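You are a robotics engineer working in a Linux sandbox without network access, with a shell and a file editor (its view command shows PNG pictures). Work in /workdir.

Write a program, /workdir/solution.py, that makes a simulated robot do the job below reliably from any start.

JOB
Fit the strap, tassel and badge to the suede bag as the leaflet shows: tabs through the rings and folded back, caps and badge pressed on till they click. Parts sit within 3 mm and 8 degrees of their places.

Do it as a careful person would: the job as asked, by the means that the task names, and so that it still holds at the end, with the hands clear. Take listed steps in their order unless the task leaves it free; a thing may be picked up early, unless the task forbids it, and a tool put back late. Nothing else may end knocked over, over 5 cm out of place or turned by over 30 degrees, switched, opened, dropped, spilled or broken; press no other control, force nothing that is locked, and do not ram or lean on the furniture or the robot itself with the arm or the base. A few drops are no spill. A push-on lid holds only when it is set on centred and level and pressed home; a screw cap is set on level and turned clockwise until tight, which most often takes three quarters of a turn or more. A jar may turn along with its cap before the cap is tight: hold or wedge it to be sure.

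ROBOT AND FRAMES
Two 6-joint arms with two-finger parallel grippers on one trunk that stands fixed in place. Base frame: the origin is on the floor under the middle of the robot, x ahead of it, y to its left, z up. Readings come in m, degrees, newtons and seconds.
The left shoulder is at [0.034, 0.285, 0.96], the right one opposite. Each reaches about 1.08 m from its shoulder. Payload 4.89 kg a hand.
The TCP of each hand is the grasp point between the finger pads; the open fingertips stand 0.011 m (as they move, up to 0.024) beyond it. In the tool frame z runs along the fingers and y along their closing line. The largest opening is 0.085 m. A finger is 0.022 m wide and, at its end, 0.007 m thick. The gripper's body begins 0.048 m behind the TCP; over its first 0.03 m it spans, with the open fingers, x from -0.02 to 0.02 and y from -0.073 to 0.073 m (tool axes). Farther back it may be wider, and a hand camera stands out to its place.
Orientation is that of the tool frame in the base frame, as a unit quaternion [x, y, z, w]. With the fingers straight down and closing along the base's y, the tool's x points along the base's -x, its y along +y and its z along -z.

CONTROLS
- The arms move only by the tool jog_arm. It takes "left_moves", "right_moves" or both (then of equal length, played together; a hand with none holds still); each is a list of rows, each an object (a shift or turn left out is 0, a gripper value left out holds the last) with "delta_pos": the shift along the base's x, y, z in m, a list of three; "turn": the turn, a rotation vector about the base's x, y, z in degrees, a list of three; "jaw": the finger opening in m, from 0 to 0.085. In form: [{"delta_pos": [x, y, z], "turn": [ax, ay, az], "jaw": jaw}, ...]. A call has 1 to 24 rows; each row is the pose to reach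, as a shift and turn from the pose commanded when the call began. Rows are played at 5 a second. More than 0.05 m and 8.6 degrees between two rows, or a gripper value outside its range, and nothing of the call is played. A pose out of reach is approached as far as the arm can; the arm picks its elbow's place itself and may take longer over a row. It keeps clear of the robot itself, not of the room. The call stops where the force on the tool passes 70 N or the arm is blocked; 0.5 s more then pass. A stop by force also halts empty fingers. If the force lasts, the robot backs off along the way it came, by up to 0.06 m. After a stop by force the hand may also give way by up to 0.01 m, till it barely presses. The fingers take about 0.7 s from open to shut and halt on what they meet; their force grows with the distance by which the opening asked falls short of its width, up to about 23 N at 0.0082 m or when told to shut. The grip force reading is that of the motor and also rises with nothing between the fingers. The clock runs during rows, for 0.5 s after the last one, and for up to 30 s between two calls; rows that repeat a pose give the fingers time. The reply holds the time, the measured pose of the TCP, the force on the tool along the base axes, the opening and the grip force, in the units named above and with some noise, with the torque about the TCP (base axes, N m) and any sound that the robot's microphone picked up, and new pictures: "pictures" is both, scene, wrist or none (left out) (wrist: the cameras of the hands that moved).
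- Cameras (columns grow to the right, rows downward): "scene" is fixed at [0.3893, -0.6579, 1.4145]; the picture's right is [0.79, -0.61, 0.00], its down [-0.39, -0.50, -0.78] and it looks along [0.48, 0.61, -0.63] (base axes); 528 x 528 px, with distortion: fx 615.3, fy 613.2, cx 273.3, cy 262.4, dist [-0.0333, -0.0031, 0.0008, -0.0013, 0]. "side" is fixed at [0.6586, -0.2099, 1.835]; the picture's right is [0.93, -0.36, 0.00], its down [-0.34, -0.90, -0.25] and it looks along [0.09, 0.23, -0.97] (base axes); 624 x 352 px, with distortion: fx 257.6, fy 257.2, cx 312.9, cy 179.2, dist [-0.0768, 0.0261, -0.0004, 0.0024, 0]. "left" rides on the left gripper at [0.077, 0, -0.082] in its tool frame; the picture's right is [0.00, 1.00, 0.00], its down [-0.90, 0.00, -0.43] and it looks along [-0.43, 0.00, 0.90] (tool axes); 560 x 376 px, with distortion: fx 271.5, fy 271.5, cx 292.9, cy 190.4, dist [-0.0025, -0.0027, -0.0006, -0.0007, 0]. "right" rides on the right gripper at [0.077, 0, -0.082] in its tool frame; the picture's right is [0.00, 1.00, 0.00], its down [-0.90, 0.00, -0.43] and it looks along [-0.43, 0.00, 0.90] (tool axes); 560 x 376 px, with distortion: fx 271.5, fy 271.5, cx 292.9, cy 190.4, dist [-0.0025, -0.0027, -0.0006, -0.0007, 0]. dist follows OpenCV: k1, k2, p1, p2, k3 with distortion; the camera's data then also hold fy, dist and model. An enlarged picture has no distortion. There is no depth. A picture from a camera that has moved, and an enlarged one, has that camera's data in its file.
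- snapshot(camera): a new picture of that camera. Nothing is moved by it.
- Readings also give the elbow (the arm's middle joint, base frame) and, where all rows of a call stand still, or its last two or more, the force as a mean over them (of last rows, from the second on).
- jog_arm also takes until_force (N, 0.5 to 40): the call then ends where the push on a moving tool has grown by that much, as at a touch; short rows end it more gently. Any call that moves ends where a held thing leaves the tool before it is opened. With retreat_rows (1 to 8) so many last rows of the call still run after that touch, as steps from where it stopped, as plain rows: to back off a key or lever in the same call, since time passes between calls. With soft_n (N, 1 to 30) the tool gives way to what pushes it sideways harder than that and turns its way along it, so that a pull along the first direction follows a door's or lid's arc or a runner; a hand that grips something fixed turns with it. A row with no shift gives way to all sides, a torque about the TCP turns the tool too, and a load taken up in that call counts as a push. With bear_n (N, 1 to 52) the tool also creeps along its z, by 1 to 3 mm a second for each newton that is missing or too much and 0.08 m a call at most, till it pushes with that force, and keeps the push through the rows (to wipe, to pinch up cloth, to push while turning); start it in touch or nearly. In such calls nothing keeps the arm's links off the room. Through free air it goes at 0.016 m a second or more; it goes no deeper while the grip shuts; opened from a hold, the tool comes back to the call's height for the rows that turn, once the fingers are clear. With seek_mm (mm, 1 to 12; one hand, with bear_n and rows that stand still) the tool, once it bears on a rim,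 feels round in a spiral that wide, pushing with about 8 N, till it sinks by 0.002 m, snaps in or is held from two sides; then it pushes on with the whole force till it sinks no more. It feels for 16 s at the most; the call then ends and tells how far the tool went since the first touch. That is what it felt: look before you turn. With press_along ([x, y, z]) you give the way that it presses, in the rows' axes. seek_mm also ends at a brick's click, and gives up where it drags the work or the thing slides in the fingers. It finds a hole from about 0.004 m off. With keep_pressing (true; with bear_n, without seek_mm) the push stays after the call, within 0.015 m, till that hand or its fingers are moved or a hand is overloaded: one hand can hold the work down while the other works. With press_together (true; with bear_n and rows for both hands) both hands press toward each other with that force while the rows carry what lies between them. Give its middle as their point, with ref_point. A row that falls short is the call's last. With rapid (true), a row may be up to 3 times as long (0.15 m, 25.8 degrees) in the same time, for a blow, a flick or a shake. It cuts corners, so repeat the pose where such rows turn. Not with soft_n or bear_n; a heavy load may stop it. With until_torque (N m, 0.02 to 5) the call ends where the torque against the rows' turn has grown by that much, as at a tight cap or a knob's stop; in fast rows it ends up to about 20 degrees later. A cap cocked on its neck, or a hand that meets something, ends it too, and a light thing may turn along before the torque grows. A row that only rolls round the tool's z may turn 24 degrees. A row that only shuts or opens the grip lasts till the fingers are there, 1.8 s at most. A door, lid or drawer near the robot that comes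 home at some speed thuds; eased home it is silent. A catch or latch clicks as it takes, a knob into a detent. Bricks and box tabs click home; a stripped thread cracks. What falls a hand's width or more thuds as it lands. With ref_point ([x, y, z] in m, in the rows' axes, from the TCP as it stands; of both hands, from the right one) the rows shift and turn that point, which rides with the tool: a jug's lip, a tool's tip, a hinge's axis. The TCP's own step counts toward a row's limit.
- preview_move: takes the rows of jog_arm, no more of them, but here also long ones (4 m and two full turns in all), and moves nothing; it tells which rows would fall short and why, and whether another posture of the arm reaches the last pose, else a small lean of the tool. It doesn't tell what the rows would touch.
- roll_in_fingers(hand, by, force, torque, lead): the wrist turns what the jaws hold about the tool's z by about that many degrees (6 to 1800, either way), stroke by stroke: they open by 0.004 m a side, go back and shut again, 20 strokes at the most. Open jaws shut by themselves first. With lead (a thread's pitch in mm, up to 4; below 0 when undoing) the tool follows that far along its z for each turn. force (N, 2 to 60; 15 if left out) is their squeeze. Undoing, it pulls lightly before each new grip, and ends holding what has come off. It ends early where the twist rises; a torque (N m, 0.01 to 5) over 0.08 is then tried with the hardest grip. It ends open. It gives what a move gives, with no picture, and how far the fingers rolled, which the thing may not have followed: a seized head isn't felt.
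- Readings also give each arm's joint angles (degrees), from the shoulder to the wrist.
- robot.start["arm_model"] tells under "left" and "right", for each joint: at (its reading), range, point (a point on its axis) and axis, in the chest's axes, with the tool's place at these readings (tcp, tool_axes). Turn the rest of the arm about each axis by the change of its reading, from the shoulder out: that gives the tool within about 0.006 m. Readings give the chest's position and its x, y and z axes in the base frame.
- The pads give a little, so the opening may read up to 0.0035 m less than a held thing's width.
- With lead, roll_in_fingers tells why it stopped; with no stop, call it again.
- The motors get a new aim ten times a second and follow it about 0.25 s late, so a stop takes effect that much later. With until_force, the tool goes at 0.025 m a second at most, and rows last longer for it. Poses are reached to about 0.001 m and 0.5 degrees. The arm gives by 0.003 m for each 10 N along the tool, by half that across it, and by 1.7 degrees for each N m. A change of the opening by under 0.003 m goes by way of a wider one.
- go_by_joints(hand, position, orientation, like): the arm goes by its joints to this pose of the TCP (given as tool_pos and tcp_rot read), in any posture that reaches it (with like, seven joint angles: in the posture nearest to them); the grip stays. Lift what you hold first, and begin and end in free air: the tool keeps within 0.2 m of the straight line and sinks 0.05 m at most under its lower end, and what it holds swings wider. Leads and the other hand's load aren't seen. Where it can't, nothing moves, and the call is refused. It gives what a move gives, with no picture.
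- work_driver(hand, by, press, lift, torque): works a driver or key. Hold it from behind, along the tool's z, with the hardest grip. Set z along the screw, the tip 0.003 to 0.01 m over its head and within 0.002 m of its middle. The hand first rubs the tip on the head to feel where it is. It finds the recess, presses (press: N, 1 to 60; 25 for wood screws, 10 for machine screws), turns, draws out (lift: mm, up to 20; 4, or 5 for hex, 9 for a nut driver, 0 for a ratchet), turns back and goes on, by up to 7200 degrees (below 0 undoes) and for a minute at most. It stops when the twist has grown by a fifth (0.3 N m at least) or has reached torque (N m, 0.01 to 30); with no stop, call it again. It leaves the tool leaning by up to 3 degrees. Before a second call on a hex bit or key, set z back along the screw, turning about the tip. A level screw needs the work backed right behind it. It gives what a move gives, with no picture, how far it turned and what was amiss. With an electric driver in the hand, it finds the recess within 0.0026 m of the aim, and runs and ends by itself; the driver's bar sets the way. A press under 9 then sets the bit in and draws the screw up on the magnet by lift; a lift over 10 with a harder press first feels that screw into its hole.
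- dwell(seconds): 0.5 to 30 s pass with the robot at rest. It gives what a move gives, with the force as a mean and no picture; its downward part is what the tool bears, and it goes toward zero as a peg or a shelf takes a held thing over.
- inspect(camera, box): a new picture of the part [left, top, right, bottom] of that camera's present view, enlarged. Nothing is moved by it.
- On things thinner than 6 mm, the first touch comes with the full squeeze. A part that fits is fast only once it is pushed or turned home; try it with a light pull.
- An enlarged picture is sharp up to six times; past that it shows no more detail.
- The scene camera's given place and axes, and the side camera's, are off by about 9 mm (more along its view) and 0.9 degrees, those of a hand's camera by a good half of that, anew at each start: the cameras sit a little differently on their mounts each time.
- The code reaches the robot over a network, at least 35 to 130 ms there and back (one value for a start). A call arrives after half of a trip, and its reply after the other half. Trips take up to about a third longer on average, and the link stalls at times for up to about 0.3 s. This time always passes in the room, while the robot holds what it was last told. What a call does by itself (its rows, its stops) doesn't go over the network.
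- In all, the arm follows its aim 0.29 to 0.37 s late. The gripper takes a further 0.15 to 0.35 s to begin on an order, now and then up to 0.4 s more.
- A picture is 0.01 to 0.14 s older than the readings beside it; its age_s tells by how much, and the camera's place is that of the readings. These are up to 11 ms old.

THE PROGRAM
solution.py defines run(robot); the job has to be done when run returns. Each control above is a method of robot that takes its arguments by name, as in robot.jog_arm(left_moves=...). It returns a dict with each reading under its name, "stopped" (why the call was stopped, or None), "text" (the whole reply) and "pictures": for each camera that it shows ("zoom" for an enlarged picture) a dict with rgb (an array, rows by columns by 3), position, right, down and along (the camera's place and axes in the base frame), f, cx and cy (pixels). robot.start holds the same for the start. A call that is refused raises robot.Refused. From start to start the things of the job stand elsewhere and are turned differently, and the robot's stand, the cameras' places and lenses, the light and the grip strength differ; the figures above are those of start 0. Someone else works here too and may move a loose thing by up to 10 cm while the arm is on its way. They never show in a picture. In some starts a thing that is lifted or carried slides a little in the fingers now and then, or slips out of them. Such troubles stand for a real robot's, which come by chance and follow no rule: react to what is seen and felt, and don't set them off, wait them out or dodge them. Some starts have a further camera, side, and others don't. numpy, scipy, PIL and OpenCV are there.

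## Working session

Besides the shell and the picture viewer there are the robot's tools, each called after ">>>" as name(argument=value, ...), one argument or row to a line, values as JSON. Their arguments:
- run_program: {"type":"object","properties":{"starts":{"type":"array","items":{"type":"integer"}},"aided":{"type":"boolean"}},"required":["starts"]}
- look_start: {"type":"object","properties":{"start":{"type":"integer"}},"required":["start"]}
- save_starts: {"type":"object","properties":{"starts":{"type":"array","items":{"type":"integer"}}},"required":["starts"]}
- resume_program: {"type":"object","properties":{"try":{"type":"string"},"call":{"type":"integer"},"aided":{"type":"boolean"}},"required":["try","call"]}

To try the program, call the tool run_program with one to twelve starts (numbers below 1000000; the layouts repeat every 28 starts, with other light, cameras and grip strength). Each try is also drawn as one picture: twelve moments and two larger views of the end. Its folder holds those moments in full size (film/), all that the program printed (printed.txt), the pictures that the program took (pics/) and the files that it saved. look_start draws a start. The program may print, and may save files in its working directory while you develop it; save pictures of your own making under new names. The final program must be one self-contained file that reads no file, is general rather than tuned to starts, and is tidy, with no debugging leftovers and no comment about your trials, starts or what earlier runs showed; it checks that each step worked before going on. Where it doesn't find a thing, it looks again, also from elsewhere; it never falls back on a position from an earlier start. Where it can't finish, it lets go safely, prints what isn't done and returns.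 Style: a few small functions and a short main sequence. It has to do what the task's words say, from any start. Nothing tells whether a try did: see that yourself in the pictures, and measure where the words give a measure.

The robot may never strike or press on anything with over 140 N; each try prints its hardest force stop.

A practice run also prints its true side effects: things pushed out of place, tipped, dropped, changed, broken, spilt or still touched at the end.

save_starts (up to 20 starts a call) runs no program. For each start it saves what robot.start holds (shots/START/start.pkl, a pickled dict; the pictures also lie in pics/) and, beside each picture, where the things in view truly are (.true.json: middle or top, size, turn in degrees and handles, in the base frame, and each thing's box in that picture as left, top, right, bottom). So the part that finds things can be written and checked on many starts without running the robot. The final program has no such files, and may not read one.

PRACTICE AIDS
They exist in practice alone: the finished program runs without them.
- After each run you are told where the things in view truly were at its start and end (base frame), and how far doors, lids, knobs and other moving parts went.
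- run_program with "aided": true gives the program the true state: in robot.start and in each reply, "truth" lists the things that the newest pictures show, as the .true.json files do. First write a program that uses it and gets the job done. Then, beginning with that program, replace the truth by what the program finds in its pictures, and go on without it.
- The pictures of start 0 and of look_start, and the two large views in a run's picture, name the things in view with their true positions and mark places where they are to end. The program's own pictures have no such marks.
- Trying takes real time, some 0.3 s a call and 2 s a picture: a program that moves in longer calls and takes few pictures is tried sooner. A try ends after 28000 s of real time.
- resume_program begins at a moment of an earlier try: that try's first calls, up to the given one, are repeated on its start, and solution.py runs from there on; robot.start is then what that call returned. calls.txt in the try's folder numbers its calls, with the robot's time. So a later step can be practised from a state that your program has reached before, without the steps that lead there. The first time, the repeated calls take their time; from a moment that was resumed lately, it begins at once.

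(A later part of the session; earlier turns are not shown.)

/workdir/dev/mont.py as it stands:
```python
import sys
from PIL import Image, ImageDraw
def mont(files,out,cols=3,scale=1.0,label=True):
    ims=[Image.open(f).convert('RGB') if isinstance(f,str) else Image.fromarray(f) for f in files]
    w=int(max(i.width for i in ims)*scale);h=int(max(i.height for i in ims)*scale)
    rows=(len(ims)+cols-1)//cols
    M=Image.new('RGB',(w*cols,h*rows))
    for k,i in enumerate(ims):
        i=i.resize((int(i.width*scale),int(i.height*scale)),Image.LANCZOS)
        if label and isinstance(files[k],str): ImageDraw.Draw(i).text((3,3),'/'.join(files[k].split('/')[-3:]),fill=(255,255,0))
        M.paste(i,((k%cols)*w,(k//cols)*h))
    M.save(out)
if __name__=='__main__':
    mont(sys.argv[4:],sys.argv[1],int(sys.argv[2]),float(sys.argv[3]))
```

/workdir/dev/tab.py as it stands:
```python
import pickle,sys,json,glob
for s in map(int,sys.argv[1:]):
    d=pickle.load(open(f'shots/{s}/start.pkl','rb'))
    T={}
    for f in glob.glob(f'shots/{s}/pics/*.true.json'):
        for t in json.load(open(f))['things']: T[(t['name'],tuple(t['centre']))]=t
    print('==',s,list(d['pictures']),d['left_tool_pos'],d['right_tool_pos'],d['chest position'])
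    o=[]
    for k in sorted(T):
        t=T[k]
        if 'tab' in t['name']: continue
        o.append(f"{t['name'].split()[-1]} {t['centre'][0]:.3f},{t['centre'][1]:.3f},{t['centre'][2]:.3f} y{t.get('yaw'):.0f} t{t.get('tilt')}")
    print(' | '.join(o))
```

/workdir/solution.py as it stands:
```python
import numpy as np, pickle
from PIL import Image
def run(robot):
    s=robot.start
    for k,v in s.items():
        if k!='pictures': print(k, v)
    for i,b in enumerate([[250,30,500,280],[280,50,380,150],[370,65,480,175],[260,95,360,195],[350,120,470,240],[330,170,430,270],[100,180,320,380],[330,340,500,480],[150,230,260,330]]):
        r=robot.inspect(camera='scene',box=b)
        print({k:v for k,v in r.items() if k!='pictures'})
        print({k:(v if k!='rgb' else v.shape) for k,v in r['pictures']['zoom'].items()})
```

```bash
cd /workdir; sed -i "s/y{t.get('yaw'):.0f}/y{t.get('yaw')}/" dev/tab.py; python3 dev/tab.py $(seq 0 13); cat shots/1/pics/000_scene.true.json
```

```text
== 0 ['scene', 'right', 'left', 'side'] [0.5263, 0.1925, 1.0959] [0.5178, -0.2147, 1.0906] [0.0, -0.0, 0.96]
badge 0.832,-0.307,0.761 y-91.0 t0 | tassel 0.925,-0.384,0.752 y-135.0 t9 | cap 0.695,-0.124,0.747 y-175.0 t87 | cap 0.724,-0.269,0.754 y6.0 t0 | cap 0.772,-0.401,0.745 y-120.0 t0 | cap 0.947,-0.297,0.745 y-61.0 t0 | cap 0.950,-0.200,0.747 y-92.0 t85 | ring 0.783,0.494,0.745 y6.0 t0 | ring 0.791,0.277,0.745 y-19.0 t0 | bag 0.793,0.036,0.775 y-171.0 t0
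== 1 ['scene', 'right', 'left', 'side'] [0.543, 0.1396, 1.0265] [0.6113, -0.3326, 1.0071] [0.0001, -0.0001, 0.96]
badge 0.780,-0.370,0.761 y-90.0 t0 | strap 0.761,0.226,0.757 yNone tNone | tassel 0.626,-0.216,0.751 y21.0 t20 | board 0.768,-0.320,0.749 y-90.0 t0 | cap 0.698,-0.246,0.754 y-86.0 t0 | cap 0.725,-0.418,0.754 y-171.0 t0 | cap 0.814,-0.251,0.754 y-20.0 t0 | cap 0.891,-0.215,0.747 y163.0 t87 | cap 0.907,-0.324,0.745 y97.0 t0 | ring 0.677,0.345,0.745 y-179.0 t0 | ring 0.763,0.272,0.745 y-153.0 t0 | bag 0.767,0.021,0.775 y-81.0 t0
== 2 ['scene', 'right', 'left', 'side'] [0.6349, 0.196, 1.0301] [0.5646, -0.4076, 1.0117] [-0.0002, 0.0, 0.96]
badge 0.739,-0.459,0.761 y-106.0 t0 | strap 0.740,0.402,0.749 yNone tNone | tassel 0.668,-0.437,0.756 y49.0 t0 | board 0.742,-0.407,0.749 y-106.0 t0 | cap 0.733,-0.246,0.745 y-85.0 t0 | cap 0.778,-0.510,0.754 y15.0 t0 | cap 0.783,-0.456,0.754 y107.0 t180 | cap 0.797,-0.361,0.754 y49.0 t0 | cap 0.826,-0.246,0.745 y40.0 t0 | ring 0.698,0.322,0.745 y19.0 t0 | ring 0.793,0.219,0.745 y-5.0 t0 | bag 0.747,-0.043,0.775 y-100.0 t0
== 3 ['scene', 'right', 'left', 'side'] [0.5167, 0.2174, 1.1046] [0.6914, -0.3355, 0.9998] [-0.0, 0.0001, 0.9601]
badge 0.773,-0.265,0.761 y-77.0 t0 | strap 0.681,0.373,0.751 yNone tNone | tassel 0.678,-0.215,0.756 y-65.0 t0 | board 0.750,-0.219,0.749 y-77.0 t0 | cap 0.843,-0.383,0.745 y-112.0 t0 | cap 0.858,-0.246,0.754 y8.0 t0 | cap 0.889,-0.155,0.747 y94.0 t85 | cap 0.892,-0.393,0.745 y-174.0 t0 | cap 0.917,-0.115,0.745 y73.0 t0 | ring 0.593,0.197,0.745 y-4.0 t0 | ring 0.618,0.411,0.745 y-66.0 t0 | bag 0.796,0.072,0.775 y-180.0 t0
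== 4 ['scene', 'right', 'left', 'side'] [0.62, 0.2854, 1.0363] [0.5263, -0.192, 1.108] [0.0, -0.0, 0.9599]
badge 0.805,-0.318,0.761 y-91.0 t0 | strap 0.767,0.452,0.754 yNone tNone | tassel 0.747,-0.113,0.747 y-133.0 t0 | cap 0.756,-0.386,0.745 y-146.0 t0 | cap 0.911,-0.059,0.745 y171.0 t0 | cap 0.925,-0.173,0.745 y19.0 t0 | cap 0.961,-0.252,0.745 y80.0 t0 | cap 0.997,-0.236,0.745 y-175.0 t0 | ring 0.663,0.403,0.756 y120.0 t98 | ring 0.811,0.607,0.745 y141.0 t0 | bag 0.774,0.112,0.775 y1.0 t0
== 5 ['scene', 'right', 'left', 'side'] [0.5959, 0.0855, 1.005] [0.6548, -0.3494, 1.0786] [0.0001, -0.0, 0.96]
badge 0.758,-0.356,0.761 y-95.0 t0 | strap 0.757,0.364,0.750 yNone tNone | tassel 0.976,-0.292,0.747 y63.0 t0 | board 0.751,-0.305,0.749 y-95.0 t0 | cap 0.608,-0.167,0.745 y-147.0 t0 | cap 0.741,-0.436,0.745 y59.0 t0 | cap 0.741,-0.174,0.747 y179.0 t87 | cap 0.801,-0.350,0.754 y-5.0 t0 | cap 0.836,-0.398,0.754 y-47.0 t0 | ring 0.629,0.322,0.745 y-33.0 t0 | ring 0.682,0.239,0.745 y-67.0 t0 | bag 0.859,0.032,0.775 y-16.0 t0
== 6 ['scene', 'right', 'left', 'side'] [0.6109, 0.0646, 1.0028] [0.5396, -0.4472, 1.0362] [0.0002, -0.0002, 0.9602]
badge 0.811,-0.581,0.761 y-77.0 t0 | strap 0.745,0.192,0.757 yNone tNone | tassel 0.724,-0.584,0.756 y59.0 t0 | board 0.788,-0.535,0.749 y-77.0 t0 | cap 0.597,-0.319,0.745 y-115.0 t0 | cap 0.745,-0.467,0.754 y71.0 t0 | cap 0.807,-0.440,0.754 y-160.0 t0 | cap 0.856,-0.383,0.747 y-166.0 t85 | cap 0.924,-0.550,0.745 y152.0 t0 | ring 0.713,0.077,0.745 y74.0 t0 | ring 0.830,0.244,0.745 y-102.0 t0 | bag 0.866,-0.186,0.775 y-64.0 t0
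== 7 ['scene', 'right', 'left', 'side'] [0.6395, 0.1435, 1.0115] [0.6716, -0.3166, 1.079] [-0.0, -0.0, 0.9599]
badge 0.798,-0.465,0.761 y-99.0 t0 | strap 0.643,0.303,0.766 yNone tNone | tassel 0.671,-0.134,0.747 y-161.0 t0 | board 0.795,-0.414,0.749 y-99.0 t0 | cap 0.744,-0.247,0.745 y-30.0 t0 | cap 0.745,-0.145,0.745 y176.0 t0 | cap 0.851,-0.369,0.754 y97.0 t0 | cap 0.970,-0.278,0.745 y150.0 t0 | cap 0.998,-0.400,0.745 y59.0 t0 | ring 0.686,0.378,0.745 y9.0 t0 | ring 0.764,0.318,0.745 y122.0 t0 | bag 0.900,-0.088,0.775 y94.0 t0
== 8 ['scene', 'right', 'left', 'side'] [0.682, 0.3126, 1.0673] [0.6581, -0.3092, 1.0893] [0.0, 0.0001, 0.9601]
badge 0.756,-0.234,0.761 y-82.0 t0 | strap 0.691,0.293,0.760 yNone tNone | tassel 0.652,-0.214,0.756 y108.0 t0 | board 0.737,-0.186,0.749 y-82.0 t0 | cap 0.695,-0.285,0.754 y-67.0 t0 | cap 0.852,-0.171,0.754 y109.0 t0 | cap 0.881,-0.357,0.745 y-46.0 t0 | cap 0.894,-0.103,0.745 y-77.0 t0 | cap 0.923,-0.151,0.745 y-171.0 t0 | ring 0.661,0.300,0.745 y-166.0 t0 | ring 0.750,0.505,0.745 y159.0 t0 | bag 0.851,0.073,0.775 y178.0 t0
== 9 ['scene', 'right', 'left', 'side'] [0.5457, 0.1279, 1.0231] [0.6205, -0.3892, 1.0472] [0.0, -0.0, 0.9599]
badge 0.825,-0.489,0.761 y-81.0 t0 | strap 0.594,0.273,0.657 yNone tNone | tassel 0.723,-0.536,0.756 y-112.0 t0 | board 0.805,-0.441,0.749 y-81.0 t0 | cap 0.683,-0.422,0.754 y-62.0 t0 | cap 0.694,-0.303,0.745 y96.0 t0 | cap 0.822,-0.299,0.745 y-156.0 t0 | cap 0.852,-0.368,0.754 y-175.0 t0 | cap 0.967,-0.335,0.745 y140.0 t0 | ring 0.649,0.312,0.746 y-73.0 t180 | ring 0.676,0.252,0.745 y84.0 t0 | bag 0.858,-0.072,0.775 y-151.0 t0
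== 10 ['scene', 'right', 'left', 'side'] [0.5538, 0.085, 1.0256] [0.6884, -0.3787, 1.0179] [0.0001, -0.0, 0.96]
badge 0.761,-0.459,0.761 y-91.0 t0 | strap 0.778,0.148,0.758 yNone tNone | tassel 0.633,-0.485,0.758 y76.0 t35 | board 0.750,-0.409,0.749 y-91.0 t0 | cap 0.824,-0.278,0.745 y-102.0 t0 | cap 0.858,-0.546,0.745 y155.0 t0 | cap 0.865,-0.505,0.754 y-115.0 t0 | cap 0.905,-0.325,0.745 y-65.0 t0 | cap 0.924,-0.262,0.745 y-114.0 t0 | ring 0.709,0.167,0.745 y171.0 t0 | ring 0.718,0.325,0.745 y-139.0 t0 | bag 0.766,-0.098,0.775 y-90.0 t0
== 11 ['scene', 'right', 'left', 'side'] [0.5371, 0.1599, 1.0616] [0.654, -0.3511, 1.0269] [-0.0001, 0.0002, 0.96]
badge 0.847,-0.287,0.761 y-72.0 t0 | tassel 0.768,-0.235,0.756 y76.0 t0 | board 0.821,-0.243,0.749 y-72.0 t0 | cap 0.603,-0.001,0.745 y45.0 t0 | cap 0.878,-0.415,0.745 y16.0 t0 | cap 0.894,-0.129,0.754 y-136.0 t0 | cap 0.900,-0.035,0.745 y177.0 t0 | cap 1.003,-0.259,0.745 y64.0 t0 | ring 0.679,0.372,0.749 y45.0 t17 | ring 0.753,0.432,0.745 y-5.0 t0 | bag 0.744,0.077,0.775 y-90.0 t0
== 12 ['scene', 'right', 'left', 'side'] [0.5653, 0.1925, 1.0916] [0.5966, -0.3202, 1.0806] [-0.0, -0.0001, 0.9599]
badge 0.733,-0.367,0.761 y-88.0 t0 | tassel 0.865,-0.317,0.753 y-89.0 t8 | board 0.720,-0.318,0.749 y-88.0 t0 | cap 0.641,-0.318,0.754 y-14.0 t0 | cap 0.695,-0.289,0.754 y33.0 t0 | cap 0.747,-0.209,0.747 y-158.0 t85 | cap 0.779,-0.409,0.754 y143.0 t0 | cap 0.814,-0.435,0.745 y-97.0 t180 | ring 0.695,0.254,0.745 y-101.0 t0 | ring 0.788,0.459,0.745 y-117.0 t0 | bag 0.838,-0.017,0.775 y106.0 t0
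== 13 ['scene', 'right', 'left', 'side'] [0.5585, 0.0484, 1.0961] [0.5867, -0.4043, 1.0888] [0.0, -0.0, 0.9598]
badge 0.780,-0.570,0.761 y-90.0 t0 | strap 0.780,0.147,0.749 yNone tNone | tassel 0.613,-0.495,0.747 y-143.0 t0 | board 0.768,-0.520,0.749 y-90.0 t0 | cap 0.631,-0.570,0.745 y-67.0 t180 | cap 0.749,-0.453,0.754 y-9.0 t0 | cap 0.770,-0.665,0.745 y-9.0 t0 | cap 0.843,-0.385,0.745 y152.0 t0 | cap 0.915,-0.530,0.745 y-114.0 t0 | ring 0.630,0.175,0.756 y17.0 t103 | ring 0.744,0.265,0.745 y-111.0 t0 | bag 0.779,-0.132,0.775 y-5.0 t0
{"time_s": 0.0, "things": [{"name": "tan suede bag", "centre": [0.767, 0.021, 0.775], "size": [0.31, 0.229, 0.07], "yaw": -81.0, "tilt": 0, "foot_top_z": [0.74, 0.809], "box": [240, 166, 368, 304]}, {"name": "red tassel", "centre": [0.626, -0.216, 0.751], "size": [0.04, 0.087, 0.016], "yaw": 21.0, "tilt": 20, "foot_top_z": [0.733, 0.768], "box": [389, 167, 403, 200]}, {"name": "strap ring", "centre": [0.677, 0.345, 0.745], "size": [0.04, 0.068, 0.012], "yaw": -179.0, "tilt": 0, "foot_top_z": [0.739, 0.751], "box": [267, 368, 295, 405]}, {"name": "strap ring", "centre": [0.763, 0.272, 0.745], "size": [0.04, 0.068, 0.012], "yaw": -153.0, "tilt": 0, "foot_top_z": [0.739, 0.751], "box": [250, 320, 269, 353]}, {"name": "rivet cap", "centre": [0.698, -0.246, 0.754], "size": [0.014, 0.014, 0.01], "yaw": -86.0, "tilt": 0, "foot_top_z": [0.749, 0.759], "box": [370, 160, 376, 166]}, {"name": "rivet cap", "centre": [0.907, -0.324, 0.745], "size": [0.014, 0.014, 0.01], "yaw": 97.0, "tilt": 0, "foot_top_z": [0.74, 0.75], "box": [306, 114, 311, 120]}, {"name": "rivet cap", "centre": [0.891, -0.215, 0.747], "size": [0.014, 0.014, 0.01], "yaw": 163.0, "tilt": 87, "foot_top_z": [0.737, 0.756], "box": [295, 144, 301, 150]}, {"name": "rivet cap", "centre":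 [0.725, -0.418, 0.754], "size": [0.014, 0.014, 0.01], "yaw": -171.0, "tilt": 0, "foot_top_z": [0.749, 0.759], "box": [383, 109, 389, 115]}, {"name": "rivet cap", "centre": [0.814, -0.251, 0.754], "size": [0.014, 0.014, 0.01], "yaw": -20.0, "tilt": 0, "foot_top_z": [0.749, 0.759], "box": [328, 143, 334, 149]}, {"name": "brass badge", "centre": [0.78, -0.37, 0.761], "size": [0.038, 0.018, 0.007], "yaw": -90.0, "tilt": 0, "foot_top_z": [0.758, 0.765], "box": [355, 109, 366, 122]}, {"name": "rivet board", "centre": [0.768, -0.32, 0.749], "size": [0.2, 0.24, 0.018], "yaw": -90.0, "tilt": 0, "foot_top_z": [0.74, 0.758], "box": [300, 94, 414, 180]}, {"name": "middle leather tab", "centre": [0.791, 0.024, 0.821], "moves": "turns", "axis": [-0.15, 0.99, 0.0], "pivot": [0.791, 0.024, 0.803], "now": 0.0, "shut_open": [90.0, 0.0], "box": [294, 210, 299, 228]}, {"name": "left leather tab", "centre": [0.824, 0.12, 0.831], "moves": "turns", "axis": [0.15, -0.99, 0.0], "pivot": [0.824, 0.12, 0.803], "now": -0.0, "shut_open": [90.0, 0.0], "box": [261, 236, 266, 259]}, {"name": "looped shoulder strap", "centre": [0.761, 0.226, 0.757], "corners": [[0.841, 0.189, 0.765], [0.862, 0.223, 0.772], [0.665, 0.329, 0.745], [0.675, 0.218, 0.742]], "top_z": 0.796, "own_corners": [[0.665, 0.329, 0.745], [0.781, 0.264, 0.746], [0.76, 0.253, 0.746], [0.689, 0.329, 0.745]], "lies_open": 0.75, "box": [225, 283, 310, 372]}, {"name": "right leather tab", "centre": [0.85, -0.058, 0.831], "moves": "turns", "axis": [0.15, -0.99, 0.0], "pivot": [0.85, -0.058, 0.803], "now": -0.0, "shut_open": [90.0, 0.0], "box": [284, 167, 290, 191]}]}
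```

```bash
cd /workdir; cat > dev/base0.py <<'E'
import numpy as np, time, pickle
from scipy.spatial.transform import Rotation as Rot
np.set_printoptions(precision=4,suppress=True,linewidth=200)
DOWN=Rot.from_quat([0,1,0,0])
def Rz(a): return Rot.from_euler('z',a,degrees=True)
def Ry(a): return Rot.from_euler('y',a,degrees=True)
def Rx(a): return Rot.from_euler('x',a,degrees=True)
def ori(yaw,tilt=0): return Rz(yaw)*Ry(-tilt)*DOWN
class Bot:
    def __init__(s,robot):
        s.r=robot; s.last=dict(robot.start); s.n=0; s.log=[]; s.T={}
        s.truth=robot.start.get('truth',[])
    def call(s,name,**k):
        t=time.time(); r=getattr(s.r,name)(**k); s.n+=1
        s.last.update(r); s.dt=time.time()-t
        if r.get('pictures'):
            s.truth=r.get('truth',[])
            s.log.append({**{a:b for a,b in s.last.items()},'n':s.n,'args':k})
        return r
    def pos(s,h): return np.array(s.last[h+'_tool_pos'])
    def rot(s,h): return Rot.from_quat(s.last[h+'_tcp_rot'])
    def move(s,h,p=None,R=None,jaw=None,step=0.04,hold=0,v=True,**k):
        d=np.zeros(3) if p is None else np.array(p)-s.pos(h)
        w=np.zeros(3) if R is None else (R*s.rot(h).inv()).as_rotvec(degrees=True)
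        n=int(max(1,np.ceil(np.linalg.norm(d)/step),np.ceil(np.linalg.norm(w)/8.3)))
        n=min(n,24-hold)
        rows=[dict(delta_pos=list(map(float,d*min(i,n)/n)),turn=list(map(float,w*min(i,n)/n)),**({} if jaw is None else {'jaw':jaw})) for i in range(1,n+1+hold)]
        r=s.call('jog_arm',**{h+'_moves':rows},**k)
        if v: s.say(h,r,p,R)
        return r
    def say(s,h,r,p=None,R=None):
        ex=[l for l in r['text'].split('\n') if not l.startswith(('left_','right_','chest','t:'))]
        print(s.n,f"t{r['t']} ({s.dt:.1f}s)",h[0],s.pos(h),'' if p is None else f'e{(s.pos(h)-p)*1000}','' if R is None else f'r{(s.rot(h)*R.inv()).as_rotvec(degrees=True).round(1)}','F',r[h+'_contact_force'],'w',r[h+'_width'],r['stopped'],ex)
    def snap(s,c): return s.call('snapshot',camera=c)['pictures'][c]
    def zoom(s,c,box): return s.call('inspect',camera=c,box=[int(b) for b in box])['pictures']['zoom']
    def things(s,name): return [t for t in s.truth if name in t['name']]
    def show(s,*names):
        for t in s.truth:
            if any(n in t['name'] for n in names): print('    ',t['name'],t['centre'],t.get('yaw'),t.get('tilt'),t.get('now',''))
    def cam(s,h):
        R=s.rot(h); return s.pos(h)+R.apply([0.077,0,-0.082]),R.apply([[0,1,0],[-.903,0,-.43],[-.43,0,.903]])
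    def zoomat(s,c,P,size):
        if c in('left','right'): o,A=s.cam(c); f,cx,cy,W,H=271.5,285,190,560,376
        else:
            q=s.snap(c) if c not in s.T else s.T[c]; s.T[c]=q
            o=q['position'];A=np.array([q['right'],q['down'],q['along']]);f,cx,cy=q['f'],q['cx'],q['cy'];H,W=q['rgb'].shape[:2]
        x=A@(np.array(P)-o); u,v=cx+f*x[0]/x[2],cy+f*x[1]/x[2]
        hh=min(H,f*size/x[2])/2; hw=hh*W/H
        u=np.clip(u,hw,W-hw);v=np.clip(v,hh,H-hh)
        return s.zoom(c,[u-hw,v-hh,u+hw,v+hh])
    def save(s,name='log.pkl'): pickle.dump(s.log,open(name,'wb'))
E
cat > dev/e1.py <<'E'
def run(robot):
    import os; print(os.getcwd(), os.cpu_count())
    b=Bot(robot)
    r=b.move('right',[0.70,-0.05,0.93],ori(20)); print(r['text']); print(list(r))
    r=b.call('snapshot',camera='right'); print(r['text'],list(r),{k:v for k,v in r['pictures']['right'].items() if k!='rgb'},b.dt)
    P=[0.712,-0.025,0.81]
    b.zoomat('right',P,0.09); print(b.dt)
    for yaw,tilt,p in [(99,0,[0.71,-0.03,0.92]),(99,25,[0.72,-0.09,0.90]),(9,30,[0.66,-0.03,0.87]),(-81,0,[0.71,-0.02,0.92]),(-81,25,[0.705,0.02,0.89])]:
        b.move('right',p,ori(yaw,tilt),hold=2)
        b.snap('right'); b.zoomat('right',P,0.09)
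    b.move('right',[0.80,-0.3,0.95],ori(0)); b.snap('right')
    b.move('right',[0.92,-0.38,0.83],ori(0),jaw=0.04); b.snap('right'); b.zoomat('right',[0.925,-0.384,0.752],0.09)
    b.move('right',[0.93,-0.25,0.80],ori(0),jaw=0.02); b.snap('right'); b.zoomat('right',[0.95,-0.2,0.747],0.04);b.zoomat('right',[0.947,-0.297,0.745],0.04)
    b.move('right',[0.84,-0.3,0.82],ori(0),jaw=0.0); b.snap('right'); b.zoomat('right',[0.832,-0.307,0.761],0.05)
    b.move('left',[0.79,0.36,0.95],ori(0)); b.snap('left')
    b.move('left',[0.80,0.277,0.82],ori(0)); b.snap('left'); b.zoomat('left',[0.791,0.277,0.745],0.07)
    b.move('left',[0.75,0.277,0.80],ori(-19,35)); b.snap('left'); b.zoomat('left',[0.791,0.277,0.745],0.07)
    print(robot.preview_move(left_moves=[dict(delta_pos=[0.4,-0.2,0])])['text'])
    b.save()
E
cat dev/base0.py dev/e1.py > solution.py
```

```text
(no output)
```

>>> run_program(
  starts=[0],
  aided=true,
)

```text
start 0: the program ran to its end; ended at 31 s after 39 calls; force stops 0; side effects: none; picture: runs/003_start0/film.png
truly, at the start (base frame, m): tan suede bag middle [0.793, 0.036, 0.775], turned -171.0 degrees; red tassel middle [0.925, -0.384, 0.752], turned -135.0 degrees; strap ring middle [0.783, 0.494, 0.745], turned 6.0 degrees; strap ring middle [0.791, 0.277, 0.745], turned -19.0 degrees; rivet cap middle [0.724, -0.269, 0.754], turned 6.0 degrees; rivet cap middle [0.772, -0.401, 0.745], turned -120.0 degrees; rivet cap middle [0.95, -0.2, 0.747], turned -92.0 degrees; rivet cap middle [0.947, -0.297, 0.745], turned -61.0 degrees; rivet cap middle [0.695, -0.124, 0.747], turned -175.0 degrees; brass badge middle [0.832, -0.307, 0.761], turned -91.0 degrees; right leather tab middle [0.715, -0.047, 0.831], turned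 to 0.0 degrees (shut 90.0, open 0.0); middle leather tab middle [0.797, 0.012, 0.821], turned to -0.0 degrees (shut 90.0, open 0.0)
truly, at the end (base frame, m): tan suede bag middle [0.793, 0.036, 0.775], turned -171.0 degrees; red tassel middle [0.925, -0.384, 0.752], turned -135.0 degrees; strap ring middle [0.783, 0.494, 0.745], turned 6.0 degrees; strap ring middle [0.791, 0.277, 0.745], turned -19.0 degrees; rivet cap middle [0.724, -0.269, 0.754], turned 6.0 degrees; rivet cap middle [0.772, -0.401, 0.745], turned -120.0 degrees; rivet cap middle [0.947, -0.297, 0.745], turned -61.0 degrees; brass badge middle [0.832, -0.307, 0.761], turned -91.0 degrees; rivet board middle [0.82, -0.257, 0.749], turned -91.0 degrees; looped shoulder strap middle [0.821, 0.498, 0.749], its own corners [[0.793, 0.511, 0.745], [0.785, 0.296, 0.746], [0.808, 0.288, 0.746], [0.769, 0.509, 0.745]], 100% lying open; middle leather tab middle [0.797, 0.012, 0.821], turned to -0.0 degrees (shut 90.0, open 0.0); left leather tab middle [0.893, -0.019, 0.831], turned to 0.0 degrees (shut 90.0, open 0.0)
truly, parts that move: right leather tab turns from 90 (shut) to 0 (open) degrees: 0 at the start, 0 to 0 on the way, 0 at the end; middle leather tab turns from 90 (shut) to 0 (open) degrees: -0 at the start, -0 to -0 on the way, -0 at the end; left leather tab turns from 90 (shut) to 0 (open) degrees: 0 at the start, 0 to 0 on the way, 0 at the end
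cx': 292.9, 'cy': 190.4, 'fy': 271.5, 'dist': array([-0.0025, -0.0027, -0.0006, -0.0007,  0.    ]), 'model': 'radial', 'age_s': 0.022} 0.7813577651977539
0.5547943115234375
4 t5.8 (2.5s) r [ 0.7108 -0.0315  0.9184] e[ 0.8 -1.5 -1.6] r[-0.3 -0.2  0.2] F [-0.2, -0.4, 0.0] w 0.0852 None ["right joints allow a turn about the tool's z of: [250.0, -90.0]"]
7 t7.8 (1.9s) r [ 0.7195 -0.0902  0.9   ] e[-0.5 -0.2  0. ] r[ 0.1  0.1 -0.2] F [-0.8, -0.6, 0.2] w 0.0852 None ["right joints allow a turn about the tool's z of: [260.0, -80.0]"]
10 t11.2 (3.4s) r [ 0.6611 -0.0302  0.8704] e[ 1.1 -0.2  0.4] r[0.  0.1 0.2] F [0.2, 0.2, 0.4] w 0.0852 None ["right joints allow a turn about the tool's z of: [160.0, -180.0]"]
13 t14.8 (3.6s) r [ 0.7095 -0.0195  0.9186] e[-0.5  0.5 -1.4] r[ 0.   0.  -0.2] F [1.4, 0.3, -1.1] w 0.0852 None ["right joints allow a turn about the tool's z of: [70.0, -270.0]"]
16 t16.9 (2.1s) r [0.7049 0.0208 0.8911] e[-0.1  0.8  1.1] r[ 0.  -0.1  0.1] F [0.3, -0.1, 0.1] w 0.0852 None ["right joints allow a turn about the tool's z of: [60.0, -290.0]"]
19 t19.9 (2.5s) r [ 0.8009 -0.3016  0.95  ] e[ 0.9 -1.6  0. ] r[ 0.  -0.1  0.3] F [-0.5, 1.0, -0.5] w 0.0852 None ["right joints allow a turn about the tool's z of: [170.0, -170.0]"]
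21 t21.7 (1.6s) r [ 0.919  -0.3792  0.8295] e[-1.   0.8 -0.5] r[ 0.1  0.2 -0.2] F [-0.1, 0.8, -0.6] w 0.0401 None ["right joints allow a turn about the tool's z of: [180.0, -170.0]"]
24 t23.3 (1.5s) r [ 0.9299 -0.2495  0.8013] e[-0.1  0.5  1.3] r[-0.3 -0.2 -0.2] F [0.1, 0.1, -0.5] w 0.0199 None ["right joints allow a turn about the tool's z of: [170.0, -170.0]"]
28 t24.8 (1.4s) r [ 0.8393 -0.2997  0.8182] e[-0.7  0.3 -1.8] r[0.  0.  0.2] F [-0.4, -0.3, -0.5] w 0.0 None ["right joints allow a turn about the tool's z of: [170.0, -170.0]"]
31 t27.4 (3.0s) l [0.7906 0.362  0.9505] e[0.6 2.  0.5] r[-0.1  0.1 -0.1] F [-0.1, -0.1, -0.3] w 0.0852 None ["left joints allow a turn about the tool's z of: [170.0, -180.0]"]
33 t29.2 (1.4s) l [0.8011 0.2766 0.819 ] e[ 1.1 -0.4 -1. ] r[ 0.   0.  -0.1] F [-0.5, -0.1, 0.1] w 0.0852 None ["left joints allow a turn about the tool's z of: [170.0, -170.0]"]
36 t31.0 (2.3s) l [0.7478 0.2767 0.8006] e[-2.2 -0.3  0.6] r[-0.  -0.1  0.3] F [0.4, -0.3, -0.5] w 0.0852 None ["left joints allow a turn about the tool's z of: [150.0, -190.0]"]
left hand would fall short: row 1 (row 1: joint 3 at its end (1 is at the shoulder); short by 0.094 m and 0.0 degrees; no clear posture reaches the last pose from here)
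```

```bash
cd /workdir; d=$(ls -d runs/* | tail -1); ls $d $d/pics | tr '\n' ' '; cat $d/printed.txt; head -5 $d/calls.txt | cut -c1-300
```

```text
runs/003_start0: calls.txt film film.png log.pkl pics printed.txt solution.py  runs/003_start0/pics: 000_left.json 000_left.png 000_right.json 000_right.png 000_scene.json 000_scene.png 000_side.json 000_side.png 002_right.json 002_right.png 003_zoom.json 003_zoom.png 006_right.json 006_right.png 007_zoom.json 007_zoom.png 009_right.json 009_right.png 010_zoom.json 010_zoom.png 013_right.json 013_right.png 014_zoom.json 014_zoom.png 016_right.json 016_right.png 017_zoom.json 017_zoom.png 020_right.json 020_right.png 021_zoom.json 021_zoom.png 023_right.json 023_right.png 025_right.json 025_right.png 026_zoom.json 026_zoom.png 029_right.json 029_right.png 030_zoom.json 030_zoom.png 031_zoom.json 031_zoom.png 033_right.json 033_right.png 034_zoom.json 034_zoom.png 036_left.json 036_left.png 039_left.json 039_left.png 040_zoom.json 040_zoom.png 042_left.json 042_left.png 043_zoom.json 043_zoom.png /workdir/runs/003_start0 2
1 t2.5 (3.1s) r [ 0.6995 -0.0487  0.9318] e[-0.5  1.3  1.8] r[ 0.2 -0.2  0. ] F [-1.1, 0.3, 0.2] w 0.0852 None ["right joints allow a turn about the tool's z of: [170.0, -170.0]"]
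t: 2.5
left_tool_pos: [0.5262, 0.1925, 1.0959]
left_tcp_rot: [0.0, 1.0, 0.0, 0.0]
left_contact_force: [0.2, -0.3, 0.7]
left_ft_torque: [-0.03, -0.03, -0.02]
left_width: 0.0852
left_gripper_force: 0.1
left_joint angles: [11.0, 1.6, 0.0, 95.2, 96.9, 90.0, 11.0]
left_elbow: [0.0694, 0.4101, 1.3828]
right_tool_pos: [0.6995, -0.0487, 0.9318]
right_tcp_rot: [-0.174, 0.985, 0.001, 0.002]
right_contact_force: [-1.1, 0.3, 0.2]
right_ft_torque: [0.03, -0.01, 0.03]
right_width: 0.0852
right_gripper_force: 0.1
right_joint angles: [19.7, 36.9, 0.0, 71.8, 108.9, 89.9, -0.3]
right_elbow: [0.2946, -0.3265, 1.3032]
right joints allow a turn about the tool's z of: [170.0, -170.0]
chest position: [-0.0001, -0.0, 0.96]
chest axes: [[1.0, 0.0001, 0.0001], [-0.0001, 1.0, 0.0001], [-0.0001, -0.0001, 1.0]]
['stopped', 'text', 't', 'left_tool_pos', 'left_tcp_rot', 'left_contact_force', 'left_ft_torque', 'left_width', 'left_gripper_force', 'left_joint angles', 'left_elbow', 'right_tool_pos', 'right_tcp_rot', 'right_contact_force', 'right_ft_torque', 'right_width', 'right_gripper_force', 'right_joint angles', 'right_elbow', "right joints allow a turn about the tool's z of", 'chest position', 'chest axes', 'truth', 'pictures']
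taken ['stopped', 'text', 'taken', 'truth', 'pictures'] {'position': array([ 0.628 , -0.075 ,  1.0132]), 'right': array([-0.3415,  0.9399,  0.0014]), 'down': array([0.8478, 0.3074, 0.4322]), 'along': array([ 0.4058,  0.1488, -0.9018]), 'f': 271.5, 'cx': 292.9, 'cy': 190.4, 'fy': 271.5, 'dist': array([-0.0025, -0.0027, -0.0006, -0.0007,  0.    ]), 'model': 'radial', 'age_s': 0.022} 0.7813577651977539
0.5547943115234375
4 t5.8 (2.5s) r [ 0.7108 -0.0315  0.9184] e[ 0.8 -1.5 -1.6] r[-0.3 -0.2  0.2] F [-0.2, -0.4, 0.0] w 0.0852 None ["right joints allow a turn about the tool's z of: [250.0, -90.0]"]
7 t7.8 (1.9s) r [ 0.7195 -0.0902  0.9   ] e[-0.5 -0.2  0. ] r[ 0.1  0.1 -0.2] F [-0.8, -0.6, 0.2] w 0.0852 None ["right joints allow a turn about the tool's z of: [260.0, -80.0]"]
10 t11.2 (3.4s) r [ 0.6611 -0.0302  0.8704] e[ 1.1 -0.2  0.4] r[0.  0.1 0.2] F [0.2, 0.2, 0.4] w 0.0852 None ["right joints allow a turn about the tool's z of: [160.0, -180.0]"]
13 t14.8 (3.6s) r [ 0.7095 -0.0195  0.9186] e[-0.5  0.5 -1.4] r[ 0.   0.  -0.2] F [1.4, 0.3, -1.1] w 0.0852 None ["right joints allow a turn about the tool's z of: [70.0, -270.0]"]
16 t16.9 (2.1s) r [0.7049 0.0208 0.8911] e[-0.1  0.8  1.1] r[ 0.  -0.1  0.1] F [0.3, -0.1, 0.1] w 0.0852 None ["right joints allow a turn about the tool's z of: [60.0, -290.0]"]
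19 t19.9 (2.5s) r [ 0.8009 -0.3016  0.95  ] e[ 0.9 -1.6  0. ] r[ 0.  -0.1  0.3] F [-0.5, 1.0, -0.5] w 0.0852 None ["right joints allow a turn about the tool's z of: [170.0, -170.0]"]
21 t21.7 (1.6s) r [ 0.919  -0.3792  0.8295] e[-1.   0.8 -0.5] r[ 0.1  0.2 -0.2] F [-0.1, 0.8, -0.6] w 0.0401 None ["right joints allow a turn about the tool's z of: [180.0, -170.0]"]
24 t23.3 (1.5s) r [ 0.9299 -0.2495  0.8013] e[-0.1  0.5  1.3] r[-0.3 -0.2 -0.2] F [0.1, 0.1, -0.5] w 0.0199 None ["right joints allow a turn about the tool's z of: [170.0, -170.0]"]
28 t24.8 (1.4s) r [ 0.8393 -0.2997  0.8182] e[-0.7  0.3 -1.8] r[0.  0.  0.2] F [-0.4, -0.3, -0.5] w 0.0 None ["right joints allow a turn about the tool's z of: [170.0, -170.0]"]
31 t27.4 (3.0s) l [0.7906 0.362  0.9505] e[0.6 2.  0.5] r[-0.1  0.1 -0.1] F [-0.1, -0.1, -0.3] w 0.0852 None ["left joints allow a turn about the tool's z of: [170.0, -180.0]"]
33 t29.2 (1.4s) l [0.8011 0.2766 0.819 ] e[ 1.1 -0.4 -1. ] r[ 0.   0.  -0.1] F [-0.5, -0.1, 0.1] w 0.0852 None ["left joints allow a turn about the tool's z of: [170.0, -170.0]"]
36 t31.0 (2.3s) l [0.7478 0.2767 0.8006] e[-2.2 -0.3  0.6] r[-0.  -0.1  0.3] F [0.4, -0.3, -0.5] w 0.0852 None ["left joints allow a turn about the tool's z of: [150.0, -190.0]"]
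left hand would fall short: row 1 (row 1: joint 3 at its end (1 is at the shoulder); short by 0.094 m and 0.0 degrees; no clear posture reaches the last pose from here)
1 2.5 s jog_arm
2 2.6 s snapshot
3 2.6 s inspect
4 5.8 s jog_arm
5 5.8 s snapshot
```

```bash
cd /workdir; p=runs/003_start0/pics; python3 dev/mont.py v/a.png 3 1 $p/{002_right,003_zoom,007_zoom,010_zoom,013_right,014_zoom,016_right,017_zoom,021_zoom}.png; python3 dev/mont.py v/b.png 3 1 $p/{023_right,025_right,026_zoom,029_right,030_zoom,031_zoom,033_right,034_zoom,036_left,040_zoom,042_left,043_zoom}.png
```

```text
(no output)
```

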